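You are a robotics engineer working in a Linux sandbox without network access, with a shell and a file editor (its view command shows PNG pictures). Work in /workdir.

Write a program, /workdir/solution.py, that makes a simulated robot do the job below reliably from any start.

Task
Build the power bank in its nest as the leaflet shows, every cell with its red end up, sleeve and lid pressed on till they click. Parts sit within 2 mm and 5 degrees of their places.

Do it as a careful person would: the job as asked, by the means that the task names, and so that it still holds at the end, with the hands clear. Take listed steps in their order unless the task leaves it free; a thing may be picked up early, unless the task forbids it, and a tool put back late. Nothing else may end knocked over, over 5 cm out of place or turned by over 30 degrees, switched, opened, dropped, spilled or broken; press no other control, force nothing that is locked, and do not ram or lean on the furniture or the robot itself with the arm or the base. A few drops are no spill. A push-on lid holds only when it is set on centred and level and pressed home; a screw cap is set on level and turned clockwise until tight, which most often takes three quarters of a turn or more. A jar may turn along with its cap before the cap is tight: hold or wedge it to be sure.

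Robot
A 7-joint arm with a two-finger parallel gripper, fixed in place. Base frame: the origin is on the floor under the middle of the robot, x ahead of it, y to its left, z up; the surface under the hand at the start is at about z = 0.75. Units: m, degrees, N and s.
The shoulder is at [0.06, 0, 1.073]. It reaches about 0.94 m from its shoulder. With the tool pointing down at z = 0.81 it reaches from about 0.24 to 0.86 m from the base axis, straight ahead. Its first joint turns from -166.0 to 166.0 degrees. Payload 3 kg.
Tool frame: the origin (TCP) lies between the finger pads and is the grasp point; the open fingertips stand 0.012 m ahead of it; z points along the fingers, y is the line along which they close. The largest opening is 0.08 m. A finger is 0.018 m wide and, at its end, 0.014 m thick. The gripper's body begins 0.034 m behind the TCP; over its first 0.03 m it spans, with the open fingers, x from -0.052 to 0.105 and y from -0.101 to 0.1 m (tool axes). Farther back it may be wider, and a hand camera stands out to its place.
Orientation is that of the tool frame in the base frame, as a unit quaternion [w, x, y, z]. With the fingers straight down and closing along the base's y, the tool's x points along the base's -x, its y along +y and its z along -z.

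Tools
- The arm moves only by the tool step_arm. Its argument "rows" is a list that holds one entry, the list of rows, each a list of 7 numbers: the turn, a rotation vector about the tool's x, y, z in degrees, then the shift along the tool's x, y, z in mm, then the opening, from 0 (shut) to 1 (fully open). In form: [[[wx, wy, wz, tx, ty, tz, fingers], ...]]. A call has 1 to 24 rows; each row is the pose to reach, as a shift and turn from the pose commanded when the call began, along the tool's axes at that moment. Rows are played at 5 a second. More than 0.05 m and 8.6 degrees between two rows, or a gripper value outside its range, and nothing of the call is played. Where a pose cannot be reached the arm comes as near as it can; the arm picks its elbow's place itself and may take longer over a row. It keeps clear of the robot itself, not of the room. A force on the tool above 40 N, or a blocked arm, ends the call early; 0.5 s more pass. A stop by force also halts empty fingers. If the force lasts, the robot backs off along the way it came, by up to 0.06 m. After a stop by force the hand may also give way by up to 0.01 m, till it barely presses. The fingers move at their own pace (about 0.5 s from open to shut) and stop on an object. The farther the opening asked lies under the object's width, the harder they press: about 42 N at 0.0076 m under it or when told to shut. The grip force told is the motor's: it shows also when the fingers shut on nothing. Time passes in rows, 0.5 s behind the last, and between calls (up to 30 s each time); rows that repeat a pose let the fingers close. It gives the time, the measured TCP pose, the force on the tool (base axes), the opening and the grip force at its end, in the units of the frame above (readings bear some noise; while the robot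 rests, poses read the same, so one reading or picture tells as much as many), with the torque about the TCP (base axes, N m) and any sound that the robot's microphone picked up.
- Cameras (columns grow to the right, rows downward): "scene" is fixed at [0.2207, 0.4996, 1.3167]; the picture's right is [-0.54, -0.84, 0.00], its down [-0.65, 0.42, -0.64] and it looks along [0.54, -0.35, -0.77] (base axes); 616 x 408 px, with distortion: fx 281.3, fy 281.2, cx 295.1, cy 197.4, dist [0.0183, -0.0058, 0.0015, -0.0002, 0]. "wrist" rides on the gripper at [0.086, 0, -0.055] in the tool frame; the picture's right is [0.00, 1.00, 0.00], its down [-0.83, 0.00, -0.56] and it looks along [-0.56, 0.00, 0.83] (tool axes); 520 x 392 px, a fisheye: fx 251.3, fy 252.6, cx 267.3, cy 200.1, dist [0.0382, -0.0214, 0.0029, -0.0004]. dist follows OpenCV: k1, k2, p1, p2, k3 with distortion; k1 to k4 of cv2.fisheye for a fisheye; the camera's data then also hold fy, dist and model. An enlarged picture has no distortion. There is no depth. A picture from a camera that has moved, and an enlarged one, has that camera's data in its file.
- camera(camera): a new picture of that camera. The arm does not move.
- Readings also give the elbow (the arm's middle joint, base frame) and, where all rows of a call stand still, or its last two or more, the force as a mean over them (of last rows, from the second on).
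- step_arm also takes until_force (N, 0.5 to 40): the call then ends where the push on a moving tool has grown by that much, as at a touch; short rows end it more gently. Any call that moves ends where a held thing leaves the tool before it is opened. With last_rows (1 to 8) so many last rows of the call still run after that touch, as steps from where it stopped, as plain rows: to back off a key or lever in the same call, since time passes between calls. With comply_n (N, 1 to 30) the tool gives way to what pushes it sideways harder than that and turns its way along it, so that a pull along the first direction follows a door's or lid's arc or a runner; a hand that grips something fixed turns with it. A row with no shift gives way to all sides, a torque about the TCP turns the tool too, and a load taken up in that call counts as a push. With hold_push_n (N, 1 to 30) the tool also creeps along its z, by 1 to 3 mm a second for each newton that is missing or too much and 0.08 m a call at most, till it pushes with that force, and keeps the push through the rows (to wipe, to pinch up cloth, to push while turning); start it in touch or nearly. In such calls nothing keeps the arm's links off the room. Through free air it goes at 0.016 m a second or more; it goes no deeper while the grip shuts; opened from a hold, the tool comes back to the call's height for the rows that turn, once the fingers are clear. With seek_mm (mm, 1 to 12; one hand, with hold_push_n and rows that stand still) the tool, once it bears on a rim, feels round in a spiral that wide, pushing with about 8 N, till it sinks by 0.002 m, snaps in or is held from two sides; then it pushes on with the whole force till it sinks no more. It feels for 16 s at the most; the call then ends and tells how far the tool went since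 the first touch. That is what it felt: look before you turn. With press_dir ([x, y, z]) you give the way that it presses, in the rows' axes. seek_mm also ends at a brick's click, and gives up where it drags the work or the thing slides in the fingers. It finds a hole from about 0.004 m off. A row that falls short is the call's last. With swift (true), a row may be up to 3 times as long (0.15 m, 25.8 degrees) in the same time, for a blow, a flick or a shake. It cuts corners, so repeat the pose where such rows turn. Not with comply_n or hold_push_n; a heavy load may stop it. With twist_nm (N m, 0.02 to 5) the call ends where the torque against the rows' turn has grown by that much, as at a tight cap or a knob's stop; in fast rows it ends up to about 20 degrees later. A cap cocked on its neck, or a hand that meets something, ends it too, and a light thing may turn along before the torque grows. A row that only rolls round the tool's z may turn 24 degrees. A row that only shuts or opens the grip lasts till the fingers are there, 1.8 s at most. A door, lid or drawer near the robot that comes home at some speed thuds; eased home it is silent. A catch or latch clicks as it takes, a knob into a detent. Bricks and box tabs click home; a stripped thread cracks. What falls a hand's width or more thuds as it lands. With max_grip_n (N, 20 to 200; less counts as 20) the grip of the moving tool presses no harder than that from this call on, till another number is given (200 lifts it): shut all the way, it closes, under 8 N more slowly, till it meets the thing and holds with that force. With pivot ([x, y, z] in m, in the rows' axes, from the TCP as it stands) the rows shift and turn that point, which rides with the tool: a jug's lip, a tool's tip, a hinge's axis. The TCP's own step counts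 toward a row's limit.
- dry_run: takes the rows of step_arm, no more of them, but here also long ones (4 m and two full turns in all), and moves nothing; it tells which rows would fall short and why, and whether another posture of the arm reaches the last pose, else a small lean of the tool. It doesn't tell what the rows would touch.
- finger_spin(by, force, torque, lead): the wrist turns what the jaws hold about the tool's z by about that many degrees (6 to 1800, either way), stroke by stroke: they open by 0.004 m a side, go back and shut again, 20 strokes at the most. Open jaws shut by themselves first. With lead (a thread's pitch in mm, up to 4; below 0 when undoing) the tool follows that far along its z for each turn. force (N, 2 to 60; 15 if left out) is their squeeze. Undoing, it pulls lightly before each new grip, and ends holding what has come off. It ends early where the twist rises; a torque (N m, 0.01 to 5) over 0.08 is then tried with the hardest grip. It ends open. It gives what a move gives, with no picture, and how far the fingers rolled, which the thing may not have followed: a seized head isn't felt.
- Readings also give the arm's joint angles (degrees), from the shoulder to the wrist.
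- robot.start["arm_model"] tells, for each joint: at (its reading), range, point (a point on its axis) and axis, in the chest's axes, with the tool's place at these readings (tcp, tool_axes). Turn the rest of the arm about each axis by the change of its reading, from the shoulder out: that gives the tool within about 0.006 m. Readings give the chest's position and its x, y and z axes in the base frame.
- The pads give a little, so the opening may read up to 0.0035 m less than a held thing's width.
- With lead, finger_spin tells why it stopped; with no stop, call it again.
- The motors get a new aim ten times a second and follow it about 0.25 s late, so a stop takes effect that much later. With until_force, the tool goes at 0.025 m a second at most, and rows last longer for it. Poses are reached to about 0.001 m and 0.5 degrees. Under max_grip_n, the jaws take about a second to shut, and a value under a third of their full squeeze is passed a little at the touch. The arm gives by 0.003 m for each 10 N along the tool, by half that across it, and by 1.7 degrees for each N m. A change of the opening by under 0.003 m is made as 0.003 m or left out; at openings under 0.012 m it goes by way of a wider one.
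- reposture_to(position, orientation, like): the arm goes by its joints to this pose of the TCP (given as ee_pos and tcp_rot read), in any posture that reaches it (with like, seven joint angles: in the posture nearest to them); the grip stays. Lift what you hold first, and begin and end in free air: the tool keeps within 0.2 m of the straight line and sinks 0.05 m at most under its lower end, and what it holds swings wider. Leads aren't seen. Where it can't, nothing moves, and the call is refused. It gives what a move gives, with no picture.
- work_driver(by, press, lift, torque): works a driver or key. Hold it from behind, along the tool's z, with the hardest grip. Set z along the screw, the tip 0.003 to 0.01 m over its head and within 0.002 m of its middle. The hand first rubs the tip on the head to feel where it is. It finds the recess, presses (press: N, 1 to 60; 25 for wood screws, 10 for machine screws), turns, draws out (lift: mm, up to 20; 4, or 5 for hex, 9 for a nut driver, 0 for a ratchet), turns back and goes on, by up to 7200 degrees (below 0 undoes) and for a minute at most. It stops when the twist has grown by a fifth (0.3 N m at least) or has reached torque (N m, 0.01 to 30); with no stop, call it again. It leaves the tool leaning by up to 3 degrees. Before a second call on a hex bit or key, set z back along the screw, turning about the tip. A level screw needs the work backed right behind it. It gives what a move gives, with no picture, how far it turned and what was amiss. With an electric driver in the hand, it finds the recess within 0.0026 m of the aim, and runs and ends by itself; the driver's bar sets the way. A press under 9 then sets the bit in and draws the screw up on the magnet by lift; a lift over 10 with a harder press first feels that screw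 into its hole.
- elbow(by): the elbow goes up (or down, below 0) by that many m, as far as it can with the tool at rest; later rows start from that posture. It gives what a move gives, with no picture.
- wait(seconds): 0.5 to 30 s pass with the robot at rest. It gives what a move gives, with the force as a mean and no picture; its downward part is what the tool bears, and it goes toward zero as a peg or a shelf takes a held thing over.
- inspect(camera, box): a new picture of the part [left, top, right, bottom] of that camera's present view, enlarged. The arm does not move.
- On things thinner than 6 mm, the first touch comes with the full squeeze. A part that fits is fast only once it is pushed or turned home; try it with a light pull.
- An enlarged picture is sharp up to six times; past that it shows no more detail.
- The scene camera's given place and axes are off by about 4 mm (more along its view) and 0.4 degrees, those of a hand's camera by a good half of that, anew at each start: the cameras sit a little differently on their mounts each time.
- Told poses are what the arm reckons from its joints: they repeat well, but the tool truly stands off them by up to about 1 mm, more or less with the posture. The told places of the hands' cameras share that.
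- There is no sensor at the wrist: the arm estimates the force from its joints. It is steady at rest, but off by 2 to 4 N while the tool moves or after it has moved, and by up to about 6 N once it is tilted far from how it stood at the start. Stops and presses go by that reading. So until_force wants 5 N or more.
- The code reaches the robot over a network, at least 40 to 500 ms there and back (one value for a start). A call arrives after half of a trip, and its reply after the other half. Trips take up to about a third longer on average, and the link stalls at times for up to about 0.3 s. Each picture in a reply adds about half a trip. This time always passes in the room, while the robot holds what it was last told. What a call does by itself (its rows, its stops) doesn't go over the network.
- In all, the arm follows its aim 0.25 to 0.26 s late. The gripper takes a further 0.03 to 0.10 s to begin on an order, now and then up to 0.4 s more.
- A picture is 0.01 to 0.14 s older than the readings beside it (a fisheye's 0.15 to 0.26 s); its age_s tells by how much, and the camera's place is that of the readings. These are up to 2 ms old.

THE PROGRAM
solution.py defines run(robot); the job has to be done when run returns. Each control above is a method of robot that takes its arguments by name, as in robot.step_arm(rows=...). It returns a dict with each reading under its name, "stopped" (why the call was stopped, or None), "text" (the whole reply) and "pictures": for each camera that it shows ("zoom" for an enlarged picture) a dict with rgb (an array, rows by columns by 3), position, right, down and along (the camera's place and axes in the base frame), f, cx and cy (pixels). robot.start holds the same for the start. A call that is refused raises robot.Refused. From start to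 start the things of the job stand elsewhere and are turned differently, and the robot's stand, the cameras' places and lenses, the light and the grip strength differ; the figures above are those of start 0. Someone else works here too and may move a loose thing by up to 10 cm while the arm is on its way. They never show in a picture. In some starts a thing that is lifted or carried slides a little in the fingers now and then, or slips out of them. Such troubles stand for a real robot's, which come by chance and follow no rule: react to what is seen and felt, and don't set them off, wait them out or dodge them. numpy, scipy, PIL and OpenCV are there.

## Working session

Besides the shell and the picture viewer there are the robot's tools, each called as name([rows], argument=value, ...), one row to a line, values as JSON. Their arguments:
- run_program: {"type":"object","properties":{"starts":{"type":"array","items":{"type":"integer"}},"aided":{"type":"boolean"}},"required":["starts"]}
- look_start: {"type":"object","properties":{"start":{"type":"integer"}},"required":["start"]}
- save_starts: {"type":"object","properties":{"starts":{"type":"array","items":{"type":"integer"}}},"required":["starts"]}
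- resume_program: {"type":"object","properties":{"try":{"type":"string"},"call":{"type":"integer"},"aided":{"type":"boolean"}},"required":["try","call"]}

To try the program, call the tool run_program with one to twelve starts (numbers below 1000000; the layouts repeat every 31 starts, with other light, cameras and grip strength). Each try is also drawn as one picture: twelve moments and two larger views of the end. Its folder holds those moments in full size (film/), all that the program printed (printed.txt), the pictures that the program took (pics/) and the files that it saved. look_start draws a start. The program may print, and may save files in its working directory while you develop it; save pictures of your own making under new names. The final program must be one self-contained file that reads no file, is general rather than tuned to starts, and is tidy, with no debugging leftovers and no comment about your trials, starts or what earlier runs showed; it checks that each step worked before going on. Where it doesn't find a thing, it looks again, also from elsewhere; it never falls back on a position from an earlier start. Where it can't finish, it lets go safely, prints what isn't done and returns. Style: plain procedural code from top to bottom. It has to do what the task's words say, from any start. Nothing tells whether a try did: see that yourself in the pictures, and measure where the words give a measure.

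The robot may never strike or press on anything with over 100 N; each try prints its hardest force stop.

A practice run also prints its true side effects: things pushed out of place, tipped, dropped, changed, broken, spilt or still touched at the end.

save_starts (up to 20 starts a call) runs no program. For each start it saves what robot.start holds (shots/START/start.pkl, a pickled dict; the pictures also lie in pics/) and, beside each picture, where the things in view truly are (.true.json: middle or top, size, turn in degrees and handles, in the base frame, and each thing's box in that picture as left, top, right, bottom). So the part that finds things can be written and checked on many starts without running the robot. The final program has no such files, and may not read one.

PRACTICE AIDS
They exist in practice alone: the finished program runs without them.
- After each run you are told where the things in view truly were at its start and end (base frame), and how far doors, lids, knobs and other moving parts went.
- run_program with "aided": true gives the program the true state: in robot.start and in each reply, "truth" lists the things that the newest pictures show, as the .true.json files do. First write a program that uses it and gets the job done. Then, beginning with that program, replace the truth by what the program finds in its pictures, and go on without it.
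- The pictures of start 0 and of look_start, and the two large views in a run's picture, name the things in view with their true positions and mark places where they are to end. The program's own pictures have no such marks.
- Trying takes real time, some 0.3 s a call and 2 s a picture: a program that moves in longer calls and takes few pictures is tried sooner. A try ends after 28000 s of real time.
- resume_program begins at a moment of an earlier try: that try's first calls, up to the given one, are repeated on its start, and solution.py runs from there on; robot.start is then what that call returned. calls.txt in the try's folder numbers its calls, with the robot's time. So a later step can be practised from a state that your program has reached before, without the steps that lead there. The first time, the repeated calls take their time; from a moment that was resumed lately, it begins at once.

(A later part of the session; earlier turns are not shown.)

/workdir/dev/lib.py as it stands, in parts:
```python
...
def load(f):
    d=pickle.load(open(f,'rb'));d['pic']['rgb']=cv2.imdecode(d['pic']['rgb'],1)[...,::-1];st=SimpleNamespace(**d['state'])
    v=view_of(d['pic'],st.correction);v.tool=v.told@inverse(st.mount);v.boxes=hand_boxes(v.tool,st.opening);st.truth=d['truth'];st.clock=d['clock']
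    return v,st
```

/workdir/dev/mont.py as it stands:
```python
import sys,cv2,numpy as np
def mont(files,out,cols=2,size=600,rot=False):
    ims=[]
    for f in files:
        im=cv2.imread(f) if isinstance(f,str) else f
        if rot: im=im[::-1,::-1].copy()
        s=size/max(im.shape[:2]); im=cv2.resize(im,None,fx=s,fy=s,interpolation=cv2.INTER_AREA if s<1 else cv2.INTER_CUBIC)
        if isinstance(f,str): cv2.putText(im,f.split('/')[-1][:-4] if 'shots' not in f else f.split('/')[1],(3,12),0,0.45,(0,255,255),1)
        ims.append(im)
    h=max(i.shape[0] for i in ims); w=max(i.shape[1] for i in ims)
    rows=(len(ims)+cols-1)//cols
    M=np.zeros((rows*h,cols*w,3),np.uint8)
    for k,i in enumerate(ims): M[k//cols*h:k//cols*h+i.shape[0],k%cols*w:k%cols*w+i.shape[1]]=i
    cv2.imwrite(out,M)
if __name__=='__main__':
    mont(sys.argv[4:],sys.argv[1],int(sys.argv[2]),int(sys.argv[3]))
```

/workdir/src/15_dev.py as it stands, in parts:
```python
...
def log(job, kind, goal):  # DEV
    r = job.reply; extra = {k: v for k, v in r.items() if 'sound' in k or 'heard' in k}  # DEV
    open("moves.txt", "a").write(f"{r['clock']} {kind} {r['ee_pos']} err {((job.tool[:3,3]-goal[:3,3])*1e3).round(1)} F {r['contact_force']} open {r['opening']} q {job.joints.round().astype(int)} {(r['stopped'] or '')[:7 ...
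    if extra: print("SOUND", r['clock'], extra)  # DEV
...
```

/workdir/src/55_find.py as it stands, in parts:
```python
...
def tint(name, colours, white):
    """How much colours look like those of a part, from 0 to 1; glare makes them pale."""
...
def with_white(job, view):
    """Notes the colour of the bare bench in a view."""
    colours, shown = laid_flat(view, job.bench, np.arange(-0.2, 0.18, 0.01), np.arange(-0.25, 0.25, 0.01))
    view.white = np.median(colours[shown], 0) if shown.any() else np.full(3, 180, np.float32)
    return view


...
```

```bash
cd /workdir && cat src/70_handle.py src/80_job.py
```

```text
# ---------------------------------------------------------------- taking and putting

def in_the_way(job, view, without=None):
    """The boxes of all parts but one, for working out what a picture can't show."""
    boxes = [box for part in job.built + job.loose if part is not without for box in boxes_of(part.name, part.pose)]
    return boxes + (boxes_of(job.held.name, view.tool @ job.held.pose) if job.held else [])


def measure(job, part, spread):
    """Looks at a loose part and fits it anew, or raises Trouble if it isn't there."""
    view = look(job, corners_of(part.name, part.pose, 12 * MM))
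    view = seen_past(view, in_the_way(job, view, part))
    pose, support = fit_part([view], part.name, part.pose, spread)
    note(part.name, pose, support, part.pose)  # DEV
    if support < 0.6 or (part.name == "cell" and not red_end_matches(view, pose)):
        raise Trouble(f"the {part.name} is not where it was")
    part.pose = pose


def measure_held(job, view=None):
    """Finds how the held part sits between the fingers. Tells whether it could be made out."""
    held = job.held
    view = view or look(job, corners_of(held.name, job.tool @ held.pose, 10 * MM))
    spreads = [0.8, 0.5, 0.8, 0.4, 0.7, 0.5], [3, 0.7, 3, 0.6, 4, 0.7], [10, 1, 10, 1.5, 16, 1.5]
    pose, support = likeliest_fit([view], held.name, view.tool @ held.expected, spreads, view.tool @ shift(z=6 * MM))
    note("held " + held.name, inverse(view.tool) @ pose, support, held.pose)  # DEV
    if support > 0.5:
        held.pose = inverse(view.tool) @ pose
        if displacement(held.name, held.pose, held.expected) > 1.2 * MM:
            held.expected = held.pose
    return support > 0.5


def displacement(name, a, b):
    """How far a part's corners move at the most from one pose to another."""
    return np.linalg.norm(corners_of(name, a, 0) - corners_of(name, b, 0), axis=1).max()


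def pick(job, part, grasp):
    """Goes to a part, measures it from near by, takes it and lifts it clear."""
    tool = part.pose @ grasp.pose
    set_fingers(job, grasp.opening)
    travel(job, backed(tool, 55 * MM), [tool, raised(tool, 30 * MM)])
    for spread in ([10, 10, 0.5, 0, 0, 8], [2, 2, 0.5, 0, 0, 2]):
        before = part.pose
        measure(job, part, spread)
        tool = part.pose @ grasp.pose
        move(job, backed(tool, 28 * MM), 12 * MM, rest=1)
        if displacement(part.name, before, part.pose) < 3 * MM:
            break
    move_exactly(job, backed(tool, 24 * MM), 0.9 * MM)
    if move(job, job.aim @ shift(z=24 * MM), 2.5 * MM, guard=7, rest=1) and distance(job.tool, tool) > 2 * MM:
        move(job, backed(job.aim, 30 * MM), 10 * MM)
        raise Trouble(f"the fingers met something on the way to the {part.name}")
    move_exactly(job, tool, 0.7 * MM)
    set_fingers(job, 0)
    if abs(job.opening - grasp.width + MM) > 2.5 * MM:
        set_fingers(job, grasp.opening)
        move(job, backed(job.aim, 30 * MM), 10 * MM)
        raise Trouble(f"the {part.name} was not gripped")
    job.loose = [other for other in job.loose if other is not part]
    pose = inverse(job.tool) @ part.pose
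    job.held = SimpleNamespace(name=part.name, pose=pose, expected=pose, width=job.opening, origin=part.pose)
    move(job, raised(job.aim, 30 * MM), 6 * MM)


def let_go(job, place):
    """Opens the fingers a little and draws them back. Gives the part, which is loose again."""
    part, width = part_of(job.held.name, place), job.held.width
    job.held = None
    job.loose.append(part)
    set_fingers(job, width + 6 * MM)
    away = withdrawn(job.aim)
    move(job, backed(job.aim, 20 * MM), 5 * MM)
    move(job, away, 15 * MM)
    return part


def tool_for(job, place):
    return place @ inverse(job.held.pose)


def put_down(job, place, anyhow=False):
    """Sets the held part on the bench or in the rack and gives it as a loose part."""
    name = job.held.name
    travel(job, raised(tool_for(job, place), 30 * MM), [tool_for(job, place), withdrawn(tool_for(job, place))])
    if not measure_held(job) and not anyhow:
        raise Trouble(f"the {name} can't be made out in the hand")
    move_exactly(job, raised(tool_for(job, place), 22 * MM), 0.9 * MM)
    if not move(job, raised(job.aim, -18 * MM), 3 * MM, guard=7):
        move(job, raised(job.aim, -7 * MM), 0.8 * MM, guard=5)
    elif not anyhow:
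        move(job, raised(job.aim, 30 * MM), 10 * MM)
        raise Trouble(f"something lies where the {name} was to be put")
    return let_go(job, place)


def carry_out(job, plan):
    """Takes a part and puts it down elsewhere."""
    pick(job, plan.part, plan.grasp)
    put_down(job, plan.place).moves = plan.part.moves + 1


def lay_aside(job):
    """Puts the held part back where it was taken from, or else on a free place."""
    held = job.held
    part = part_of(held.name, held.origin)
    grasp, boxes = grasp_of(inverse(held.pose), held.width, 0), obstacles(job)
    places = [(0, held.origin)] if distance(held.origin, job.nest) > 0.1 else []
    if held.name == "cell":
        places += free_slots(job, part)
    elif held.name != "plate":
        places += free_places(job, part, attitude_of(held.origin), [(way, 1) for way in range(0, 360, 45)], 0.63)
    place, _ = cheapest([(cost, (cost, pose)) for cost, pose in places],
                        lambda place: place[0] + place_cost(job, place[1], grasp, boxes))
    if not place:
        raise Trouble(f"there is no place to lay the {held.name} aside")
    put_down(job, place[1], anyhow=True)


# ---------------------------------------------------------------- work at the nest

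def look_at_nest(job):
    """A picture of the nest and of all that is in or over it."""
    parts = [part_of("nest", job.nest)] + job.built + [part for part in job.loose if part is job.unsettled]
    if job.held:
        parts.append(part_of(job.held.name, job.tool @ job.held.pose))
    points = np.concatenate([corners_of(part.name, part.pose, 3 * MM) for part in parts])
    points = points[in_picture(job.lens, project(camera_now(job), points))]
    return look(job, points if len(points) else None)


def arm_error(job, views):
    """The motion from where the nest is to where it seems to be in the arm's present posture."""
    views = [seen_past(view, in_the_way(job, view)) for view in views]
    motion, support = fit_parts(views, [part_of("nest", job.nest)], [1.3, 1.3, 1.3, 0, 0, 0.3])
    note("arm error", motion @ job.nest, support, job.nest)  # DEV
    return motion if support > 0.6 and distance(motion @ job.nest, job.nest) < 2.5 * MM else np.eye(4)


def release_height(job, seat):
    """How far above its seat the held part has to be let go for the fingers to stay clear."""
    boxes = obstacles(job)
    for height in np.arange(0, 30, 0.25) * MM:
        tool = raised(tool_for(job, seat), height)
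        if all(gap_to(apply(tool, finger_points(job.held.width + spare)), boxes).min() > 0.7 * MM
               for spare in (0, 3 * MM, 6 * MM)):
            break
    return height


def lower(job, mouth, seat, entry):
    """Lowers the held part through the mouth, a pose over its seat, as far as the fingers can go with it.
    Tells whether it got there."""
    height = release_height(job, seat)
    start, end = max(entry, height) + 2 * MM, height or -1.5 * MM
    move_exactly(job, raised(tool_for(job, mouth), start))
    touched = move(job, raised(job.aim, max(end - start, -12 * MM)), 1.2 * MM, guard=7, rest=1)
    if not touched and end - start < -12 * MM:
        touched = move(job, raised(seat @ inverse(mouth) @ job.aim, end - start + 12 * MM), 2 * MM, guard=7, rest=1)
    for _ in range(2):
        left = (job.tool @ job.held.pose)[2, 3] - seat[2, 3] - height
        print(f"lower {job.held.name} release {height*1e3:.1f} left {left*1e3:.1f} touched {touched}", job.reply["contact_force"], (inverse(seat) @ job.tool @ job.held.pose)[:2, 3] * 1e3)  # DEV
        if left < 2.2 * MM:
            return True
        if touched:
            break
        touched = move(job, raised(job.aim, -2.5 * MM), 0.8 * MM, guard=5, rest=1)
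    return False


def insert(job, mouth, seat, entry, views):
    """Brings the held part onto its seat, which it begins to enter so far above it. Where it lands on a rim,
    it is lifted, measured anew and tried a little to the side."""
    for dx, dy in ((0, 0), (0, 0), (1, 0), (-1, 0), (0, 1), (0, -1), (1, 1), (-1, -1), (1, -1), (-1, 1)):
        move(job, raised(tool_for(job, mouth), entry + 7 * MM), 8 * MM)
        if not measure_held(job):
            raise Trouble(f"the {job.held.name} can't be made out in the hand")
        if dx == dy == 0:
            views = views[-1:] + [look_at_nest(job)]
            error = arm_error(job, views)
        aside = shift(1.3 * MM * dx, 1.3 * MM * dy)
        if lower(job, error @ mouth @ aside, error @ seat @ aside, entry):
            return
    move(job, raised(tool_for(job, mouth), entry + 12 * MM), 8 * MM)
    raise Trouble(f"the {job.held.name} does not go in")


def find_in_nest(job, part):
    """Looks at a part in the nest from where the hand is and, but for a cell, also from straight above.
    Tells whether it is there."""
    views = [look_at_nest(job)]
    across = shift(*0.7 * (part.pose - camera_now(job).pose)[:2, 3], 15 * MM)
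    if part.name != "cell" and go_if_able(job, across @ job.aim):
        views.append(look_at_nest(job))
    error = arm_error(job, views)
    views = [seen_past(view, in_the_way(job, view, part) + boxes_of("nest", job.nest)) for view in views]
    spreads = [1, 1, 0.6, 0.7, 0.7, 1], [3, 3, 4, 4, 4, 4], [9, 9, 12, 11, 11, 11]
    pose, support = likeliest_fit(views, part.name, error @ part.pose, spreads)
    note("seated " + part.name, inverse(error) @ pose, support, part.pose)  # DEV
    if support < 0.55 or (part.name == "cell" and not red_end_matches(views[0], pose)):
        return False
    part.pose = inverse(error) @ pose
    return True


def sits_right(part, seat):
    off = inverse(seat) @ part.pose
    slack, tilt = (2.5 * MM, 4.5) if part.name == "cell" else (1.6 * MM, 1.8)
    return np.abs(off[:2, 3]).max() < slack and abs(off[2, 3]) < 2.2 * MM and angle_between(off[:3, 2], UP) < tilt


def touch_top(job, part, seat):
    """Sets the fingertips lightly on a part's top."""
    top = apply(part.pose, [0, 0, height_of(part.name)])
    level = shift(*top + 12 * MM * UP) @ turn("z", heading(part.pose[:3, 0]))
    over = min((level @ turn("z", flip) @ DOWN for flip in (0, 180)),
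               key=lambda pose: angle_between(pose[:3, 0], job.tool[:3, 0]))
    set_fingers(job, 34 * MM if part.name in SNAP_FITS else 0)
    travel(job, raised(over, 28 * MM), [over])
    move(job, raised(over, 7 * MM), 7 * MM)
    if not move(job, raised(over, seat[2, 3] - part.pose[2, 3] - 11 * MM), 1 * MM, guard=6):
        raise Trouble(f"the {part.name} was not felt")


def nudge(job, part, seat):
    """Slides a part that hangs on a rim over its seat with the fingertips, and pushes it down."""
    touch_top(job, part, seat)
    if part.name != "cell":
        middle, way = part.pose[:3, 3], heading(seat[:3, 0]) - heading(part.pose[:3, 0])
        move(job, raised(job.aim, -2 * MM), rest=1)
        move(job, shift(*seat[:2, 3], middle[2]) @ turn("z", way) @ shift(*-middle) @ job.aim, 0.7 * MM, rest=1)
    move(job, raised(job.aim, seat[2, 3] - part.pose[2, 3] - 4 * MM), 0.8 * MM, guard=6)
    move(job, raised(job.tool, 50 * MM), 10 * MM)
    set_fingers(job, 60 * MM)
    part.pose = seat


def press_home(job, part):
    """Presses on a part's top with the fingertips, harder and harder, till it clicks or the arm stops."""
    touch_top(job, part, part.pose)
    touching = job.tool
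    for _ in range(16):
        print("press", round((job.tool[2, 3] - touching[2, 3]) * 1e3, 1), job.reply["contact_force"])  # DEV
        if job.clicks or move(job, raised(job.aim, -2.2 * MM), rest=1, may_stop=True):
            break
    move(job, raised(touching, 45 * MM), 6 * MM)


# ---------------------------------------------------------------- the job

BENCH_HEIGHT = 0.75
STEPS = ["plate", "spacer"] + ["cell"] * 6 + ["cap", "board", "sleeve", "lid"]
# Per part, in mm over the bench: its underside when it is set on, and when it begins to enter.
LEVELS = {"plate": (9, 18), "spacer": (10.9, 18), "cell": (10.9, 30.9), "cap": (68, 75.9), "board": (77.6, 80.2),
          "sleeve": (19, 80.2), "lid": (85.5, 94.6)}
CARRIERS = {"cell": "spacer", "cap": "spacer", "board": "cap"}
SNAP_FITS = ("sleeve", "lid")


def built(job, name):
    return [part for part in job.built if part.name == name]


def seat_of(job, name, like=np.eye(4)):
    """Where the next part belongs, going by the part that takes it; turned as near to a pose as it may be."""
    pose = built(job, CARRIERS[name])[0].pose if name in CARRIERS else job.nest
    way = heading(pose[:3, 0]) + (0 if pose[:3, 0] @ like[:3, 0] > 0 else 180)
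    if name == "cell":
        pose, way = pose @ shift(*np.array(HOLES[len(built(job, "cell"))]) * MM, 20 * MM), heading(like[:3, 0])
    return shift(*pose[:2, 3], job.bench[2, 3] + LEVELS[name][0] * MM) @ turn("z", way)


def seat_choices(job, name):
    seat = raised(seat_of(job, name), {"cell": 14 * MM, "plate": 12 * MM}.get(name, 0))
    return [(0, seat @ turn("z", way)) for way in range(0, 360, 20 if name == "cell" else 180)]


def fetch_far_parts(job):
    """Brings the far parts nearer while the stack in the nest is too low to bar the way to them."""
    later = SimpleNamespace(**{**vars(job), "built": list(job.built), "loose": list(job.loose)})
    for name in STEPS[len(job.built):]:
        part = next((part for part in later.loose if part.name == name), None)
        if part and name not in ("plate", "spacer", "cell") and not part.moves:
            plan = plan_for(later, part, seat_choices(later, name))
            far = np.linalg.norm((middle_of(part) - job.shoulder)[:2]) > 0.78
            plan = (not plan or (far and not plan.seats)) and handier_move(job, part)
            if plan:
                print("early", name, round(plan.cost, 1))  # DEV
                carry_out(job, plan)
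        later.loose = [other for other in later.loose if other is not part]
        later.built.append(part_of(name, seat_of(later, name)))


def fetch(job, name):
    """Gets a part into the hand so that it can be seated, first putting it handier if need be.
    Gives the seat, turned as suits the grasp."""
    for _ in range(6):
        plan = next_move(job, name, seat_choices(job, name))
        print("move", plan.part.name, plan.seats, round(plan.cost, 1), round(plan.grasp.cost, 1), round(plan.grasp.width * 1e3), (inverse(job.bench) @ plan.place)[:3, 3])  # DEV
        if plan.seats:
            pick(job, plan.part, plan.grasp)
            return seat_of(job, name, plan.place)
        carry_out(job, plan)
    raise Trouble(f"the {name} could not be put handy")


def set_in_place(job, name):
    """Fetches a part, brings it onto its seat and lets it go there."""
    seat = mouth = fetch(job, name)
    if name == "sleeve":
        mouth = shift(*(built(job, "cap")[0].pose - seat)[:2, 3]) @ seat
    entry = (LEVELS[name][1] - LEVELS[name][0]) * MM
    top = max(corners_of(part.name, part.pose, 0)[:, 2].max() for part in [part_of("nest", job.nest)] + job.built)
    tool, clear = tool_for(job, seat), top - seat[2, 3] + 12 * MM
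    if name == "cell":
        travel(job, raised(tool, clear), [raised(tool, 14 * MM), withdrawn(raised(tool, 14 * MM))])
        views = []
        measure_held(job)
    else:
        beside = shift(*45 * MM * unit(tool[:3, 0] * [1, 1, 0])) @ tool
        travel(job, raised(beside, clear), [raised(tool, clear), raised(tool, entry)])
        views = [look_at_nest(job)]
        measure_held(job, views[0])
    move(job, raised(tool_for(job, mouth), clear), 15 * MM)
    job.clicks = 0
    insert(job, mouth, seat, entry, views)
    job.unsettled = let_go(job, seat)


def settle(job):
    """Makes sure that the part that was let go in the nest sits right, and presses a snap fit home.
    A part that can't be put right where it is counts as loose again."""
    part = job.unsettled
    for nudges in range(3):
        seat = seat_of(job, part.name, part.pose)
        if part.name in SNAP_FITS and job.clicks:
            break
        if not find_in_nest(job, part):
            raise Trouble(f"the {part.name} is not to be seen in the nest")
        if sits_right(part, seat):
            break
        if nudges == 2 or distance(part.pose, seat) > 20 * MM:
            print("TROUBLE (take out)", part.name)  # DEV
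            job.unsettled, part.moves = None, 9
            return
        print("TROUBLE (nudge)", part.name)  # DEV
        nudge(job, part, seat)
    if part.name in SNAP_FITS:
        part.pose = seat
        for _ in range(3):
            if not job.clicks:
                press_home(job, part)
        if not job.clicks:
            job.unclicked.append(part.name)
    job.loose = [other for other in job.loose if other is not part]
    job.built.append(part)
    job.unsettled, job.clicks = None, 0


def get_free(job):
    """Lays down what the hand holds and takes the hand up."""
    job.aim, job.unsettled = job.tool, None
    if job.held:
        lay_aside(job)
    move(job, raised(job.aim, max(0, job.bench[2, 3] + 0.24 - job.aim[2, 3])), 15 * MM)


def take_stock(job, attempt):
    """Finds the loose parts anew. If the next one is missing from the bench, looks for it in the nest."""
    survey(job, overview(job, attempt))
    names = STEPS[len(job.built):]
    if sum(part.name == names[0] for part in job.loose) < names.count(names[0]):
        part = part_of(names[0], seat_of(job, names[0]))
        bearing = heading(job.nest[:3, 3] - job.shoulder) + (0, 60, -60)[attempt % 3]
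        if go_to_look(job, apply(part.pose, [0, 0, height_of(part.name)]), bearing, 0, 0.17):
            job.loose.append(part)
            job.unsettled = part


def prepare(job):
    """Finds the nest and the parts, and learns how the camera sits on the hand."""
    survey(job, find_nest(job))
    calibrate(job)
    job.ready = True


def new_job(robot):
    job = SimpleNamespace(robot=robot, ready=False, held=None, unsettled=None, loose=[], built=[], unclicked=[],
                          clicks=0, mounts=[], correction=np.eye(4), fingers=FULL_OPENING)
    take_reading(job, robot.start)
    job.aim = job.tool
    job.arm, job.chest = robot.start["arm_model"], np.array(robot.start["chest position"])
    job.shoulder = job.chest + job.arm["point"][0]
    job.lens = view_of(robot.start["pictures"]["wrist"])
    job.mount = inverse(job.tool) @ job.lens.told
    job.bench = job.nest = shift(z=BENCH_HEIGHT)
    return job


def build_next(job):
    """Carries out the next step of the leaflet."""
    count = len(job.built)
    for _ in range(3):
        checkpoint(job, STEPS[count])  # DEV
        if not job.unsettled:
            if count == 0:
                fetch_far_parts(job)
            set_in_place(job, STEPS[count])
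        settle(job)
        if len(job.built) > count:
            return
    raise Trouble(f"the {STEPS[count]} won't sit right")


def leave(job):
    """Leaves the hand empty, open and clear of the work."""
    try:
        get_free(job)
    except (Trouble, job.robot.Refused) as trouble:
        print(f"Trouble: {trouble}.")
    if job.held:
        job.held = None
        move(job, raised(job.tool, job.bench[2, 3] - job.tool[2, 3]), 4 * MM, guard=6, may_stop=True)
        set_fingers(job, job.opening + 10 * MM)
        move(job, raised(job.aim, 0.1), 15 * MM, may_stop=True)


def run(robot):
    job = new_job(robot)
    if RESUME: vars(job).update(pickle.loads(RESUME))  # DEV
    failures = 0
    while len(job.built) < len(STEPS) and failures < 7:
        try:
            if failures:
                get_free(job)
            if not job.ready:
                prepare(job)
            elif failures:
                take_stock(job, failures - 1)
            build_next(job)
            failures = 0
        except (Trouble, robot.Refused) as trouble:
            print(f"Trouble: {trouble}.")
            failures += 1
            checkpoint(job, "trouble")  # DEV
    leave(job)
    missing = STEPS[len(job.built):] + [f"the click of the {name}" for name in job.unclicked]
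    print("Not done: " + ", ".join(missing) + "." if missing else "Done: the power bank is built.")
```

```bash
cd /workdir && cat dev/lib.py dev/views.py dev/mock.py dev/resume.py; ls runs; ls dev
```

```text
import glob,pickle,sys,os
import numpy as np,cv2
np.set_printoptions(precision=2,suppress=True,linewidth=200)
for _f in sorted(glob.glob('/workdir/src/*.py')): exec(compile(open(_f).read(),_f,'exec'))
del print
sys.path.insert(0,'/workdir/dev')
from mont import mont
def draw(view,items,up=1):
    im=np.clip(255*(view.image[...,::-1]/255.)**0.8,0,255).astype(np.uint8).copy()
    if up!=1: im=cv2.resize(im,None,fx=up,fy=up,interpolation=cv2.INTER_CUBIC)
    for name,pose in items:
        p=edge_profiles(view,name,pose,pose,0.001)
        if p is None: continue
        for u in project(view,p.points)[:,[1,3]].reshape(-1,2): cv2.circle(im,tuple(int(v) for v in ((u+.5)*up-.5)*16),10,(0,255,255),-1,cv2.LINE_AA,4)
    return im
def load(f):
    d=pickle.load(open(f,'rb'));d['pic']['rgb']=cv2.imdecode(d['pic']['rgb'],1)[...,::-1];st=SimpleNamespace(**d['state'])
    v=view_of(d['pic'],st.correction);v.tool=v.told@inverse(st.mount);v.boxes=hand_boxes(v.tool,st.opening);st.truth=d['truth'];st.clock=d['clock']
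    return v,st
# views.py RUN cols size n n n...  -> pics/a.png with the model state *before* the fit drawn if n ends with +
from lib import *
run=glob.glob(f'/workdir/runs/{sys.argv[1]}*')[0];ims=[]
for a in sys.argv[4:]:
    v,st=load(f"{run}/v{int(a.rstrip('+')):03d}.pkl")
    items=[(p.name,p.pose) for p in st.loose+st.built]+([(st.held.name,v.tool@st.held.pose)] if st.held else [])
    im=draw(v,items if a.endswith('+') else []);cv2.putText(im,a,(5,20),0,.7,(0,255,0),2);ims.append(im)
mont(ims,'/workdir/pics/a.png',int(sys.argv[2]),int(sys.argv[3]))
# kinematics-only run of the planner on the saved layouts
import sys,os,time,json
os.environ['OMP_NUM_THREADS']='1';os.environ['OPENBLAS_NUM_THREADS']='1'
import glob,pickle,numpy as np
from kin import layout
G={}
for f in sorted(glob.glob('/workdir/src/*.py')):
    exec(compile(''.join(l if not l.rstrip().endswith('# DEV') else '\n' for l in open(f)),f,'exec'),G)
globals().update({k:v for k,v in G.items() if not k.startswith('__')})
def truth_pose(t):
    n = {'battery cell': 'cell'}.get(t['name'], t['name'].split()[-1])
    P = shift(*t['centre']) @ turn('z', t['yaw'])
    if t['tilt'] > 45: P = P @ turn('x', 90)
    return part_of(n, P @ shift(z=-t['size'][2] / 2))
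def setup(s,seed=0):
    st=pickle.load(open(f'/workdir/shots/{s}/start.pkl','rb'));L=layout(s);rng=np.random.default_rng(s+100*seed)
    job=new_job(SimpleNamespace(start=st));job.log=[];job.hi=0
    job.bench=shift(*L['nest'][:2],.75)@turn('z',L['yaw']);job.nest=job.bench@turn('z',90)
    job.loose=[truth_pose(L[n]) for n in ('spacer','cap','board','sleeve','lid')]+[part_of('plate',job.nest@shift(.165,.025,.011))]
    job.loose+=[part_of('cell',job.bench@shift(x,y,.013)@turn('z',rng.choice([90,-90]))@turn('x',90)@shift(z=-.0325)) for x,y in RACK_SLOTS]
    return job
def m_move(job,goal,*a,**k):
    way=vector_of(inverse(job.aim)@goal)
    for t in np.linspace(0,1,4)[1:]:
        q,ok=solve_joints(job,job.aim@step_of(way*t),job.joints[None],14);job.joints=q[0]
    if not ok[0]: job.log.append('SHORT')
    job.aim=job.tool=goal
    if job.held: job.hi=max(job.hi,apply(job.tool@job.held.pose,points_of(job.held.name))[:,2].min()-.75)
    return False
def m_swing(job,goal,joints): job.aim=job.tool=goal;job.joints=joints;m_move(job,goal)
def m_fingers(job,o): job.fingers=o;job.opening=o if o>0 else job.want
op=G['pick']
def m_pick(job,part,grasp):
    job.want=grasp.width-MM;job.hi=0;job.log.append(f"{part.name[:3]}{'' if grasp.cost<1 else '~%.0f'%grasp.cost}");op(job,part,grasp)
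def m_insert(job,mouth,seat,entry,views):
    h=release_height(job,seat);m_move(job,raised(tool_for(job,seat),entry+.007));m_move(job,raised(tool_for(job,seat),h));job.log[-1]+=f'>{h*1e3:.0f}^{job.hi*100:.0f}'
def m_press(job,part):
    G['move']=lambda *a,**k:m_move(*a,**k) or 'guard' in k
    touch_top(job,part,part.pose);G['move']=m_move;m_move(job,raised(job.aim,.056));job.clicks=1
def m_find(job,part):
    across = shift(*0.7 * (part.pose - camera_now(job).pose)[:2, 3], 15 * MM)
    if part.name != "cell" and not go_if_able(job, across @ job.aim): job.log.append('1view')
    return True
nop=lambda *a,**k:True
G.update(move=m_move,move_exactly=m_move,swing=m_swing,set_fingers=m_fingers,pick=m_pick,insert=m_insert,look=nop,measure=nop,measure_held=nop,look_at_nest=nop,find_in_nest=m_find,press_home=m_press)
if __name__=='__main__':
  for s in map(int,sys.argv[1:]):
    job=setup(s);t=time.time()
    try:
        for n in STEPS: build_next(job)
        leave(job)
    except Trouble as e: job.log.append(f'FAIL {n}: {e}')
    print(s,f'{time.time()-t:.0f}s',' '.join(job.log),flush=True)
# resume.py RUN clock : embeds the checkpoint in solution.py and prints the call number
import sys,glob,zlib,subprocess
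run=glob.glob(f'/workdir/runs/{sys.argv[1]}*')[0];t=float(sys.argv[2])
subprocess.run(['/workdir/dev/build.sh'])
blob=zlib.compress(open(f'{run}/c{t:06.1f}.pkl','rb').read())
s=open('/workdir/solution.py').read().replace('RESUME = None',f'import zlib; RESUME = zlib.decompress({blob!r})')
open('/workdir/solution.py','w').write(s)
print(run,[l.strip() for l in open(run+'/calls.txt') if l[0].isdigit() and abs(float(l.split()[1])-t)<0.06])
003_start0
004_start0
005_start0
006_start0
007_start0
008_start0
009_start33
009_start36
009_start37
009_start38
009_start56
009_start59
010_start65
010_start69
010_start87
010_start90
55_find_truth.py
C0.pkl
base.py
build.sh
d1.txt
d2.txt
dims.py
kin.py
lib.py
lst.py
m1.txt
m2.txt
mock.py
mock.txt
mock2.txt
mont.py
rect.py
resume.py
t1.py
t10.py
t11.py
t2.py
t3.py
t4.py
t5.py
t6.py
t7.py
t8.py
t9.py
views.py
```

```bash
cd /workdir && grep -n "view\|=====\|Trouble" runs/010_start65/log.txt | awk 'NR>118' | cut -c1-90 | tr '\n' ';' | cut -c1-1500; cd dev && python3 views.py 010_start65 3 520 110 111 112 113 114 115
```

```text
262:  view 102 t=1173.1;265:  view 103 t=1192.8;267:  view 104 t=1209.9;269:  view 105 t=1215.2;271:  view 106 t=1217.3;274:  view 107 t=1241.8;275:  view 108 t=1245.5;286:===== lid 1265.3;288:  view 109 t=1271.7;290:Trouble: the lid slipped out of the fingers.;291:===== trouble 1288.7;292:  view 110 t=1299.6;293:  view 111 t=1304.8;294:  view 112 t=1309.5;297:===== lid 1309.5;298:Trouble: there is no way to take the lid.;299:===== trouble 1309.5;300:  view 113 t=1320.2;301:  view 114 t=1325.4;302:  view 115 t=1330.1;305:===== lid 1330.1;307:  view 116 t=1338.0;309:Trouble: the lid is not where it was.;310:===== trouble 1338.0;311:  view 117 t=1350.9;312:  view 118 t=1355.8;313:  view 119 t=1360.7;316:===== lid 1360.7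;317:Trouble: there is no way to take the lid.;318:===== trouble 1360.7;319:  view 120 t=1371.5;320:  view 121 t=1376.6;321:  view 122 t=1381.3;324:===== lid 1381.3;326:  view 123 t=1389.2;328:Trouble: the lid is not where it was.;329:===== trouble 1389.2;330:  view 124 t=1401.1;331:  view 125 t=1406.2;332:  view 126 t=1411.0;335:===== lid 1411.0;337:  view 127 t=1418.9;339:Trouble: the lid is not where it was.;340:===== trouble 1418.9;341:  view 128 t=1431.8;342:  view 129 t=1436.7;343:  view 130 t=1441.4;346:===== lid 1441.4;347:Trouble: there is no way to take the lid.;348:===== trouble 1441.4;
```

View /workdir/pics/a.png

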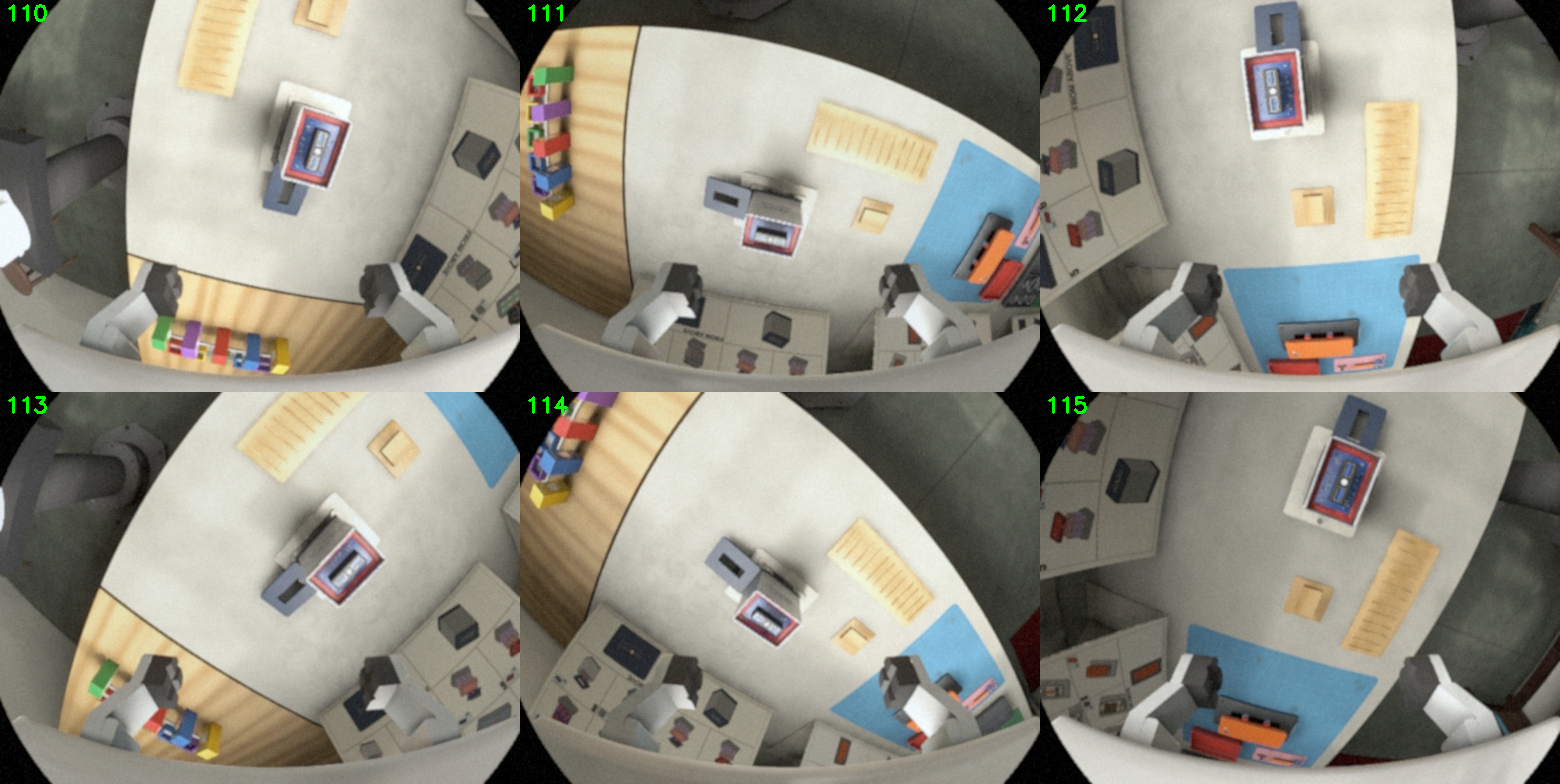

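```bash
cd /workdir/dev && cat > t12.py <<'EOF'
from lib import *
import re
ims=[]
for run in ('010_start65','010_start69','010_start87','010_start90'):
    L=open(f'/workdir/runs/{run}/log.txt').read()
    v0,st0=load(f'/workdir/runs/{run}/v004.pkl');job=SimpleNamespace(bench=st0.bench)
    w=with_white(job,load(f'/workdir/runs/{run}/v001.pkl')[0]).white
    for name in ('plate','spacer','cell','cap','board','sleeve','lid'):
        m=re.search(r'view (\d+) t=\S+\n  fit '+name+' ',L)
        v,st=load(f'/workdir/runs/{run}/v{int(m.group(1)):03d}.pkl')
        t=tint(name,cv2.GaussianBlur(v.image,(0,0),1.5),w)
        im=np.concatenate([v.image[...,::-1],np.repeat(t[...,None]*255,3,2)],0).astype(np.uint8)
        ims.append(cv2.resize(im,(215,300)))
cv2.imwrite('/workdir/pics/a.png',np.concatenate([np.concatenate(ims[i*7:i*7+7],1) for i in range(4)],0))
EOF
python3 t12.py
```

```text
(no output)
```

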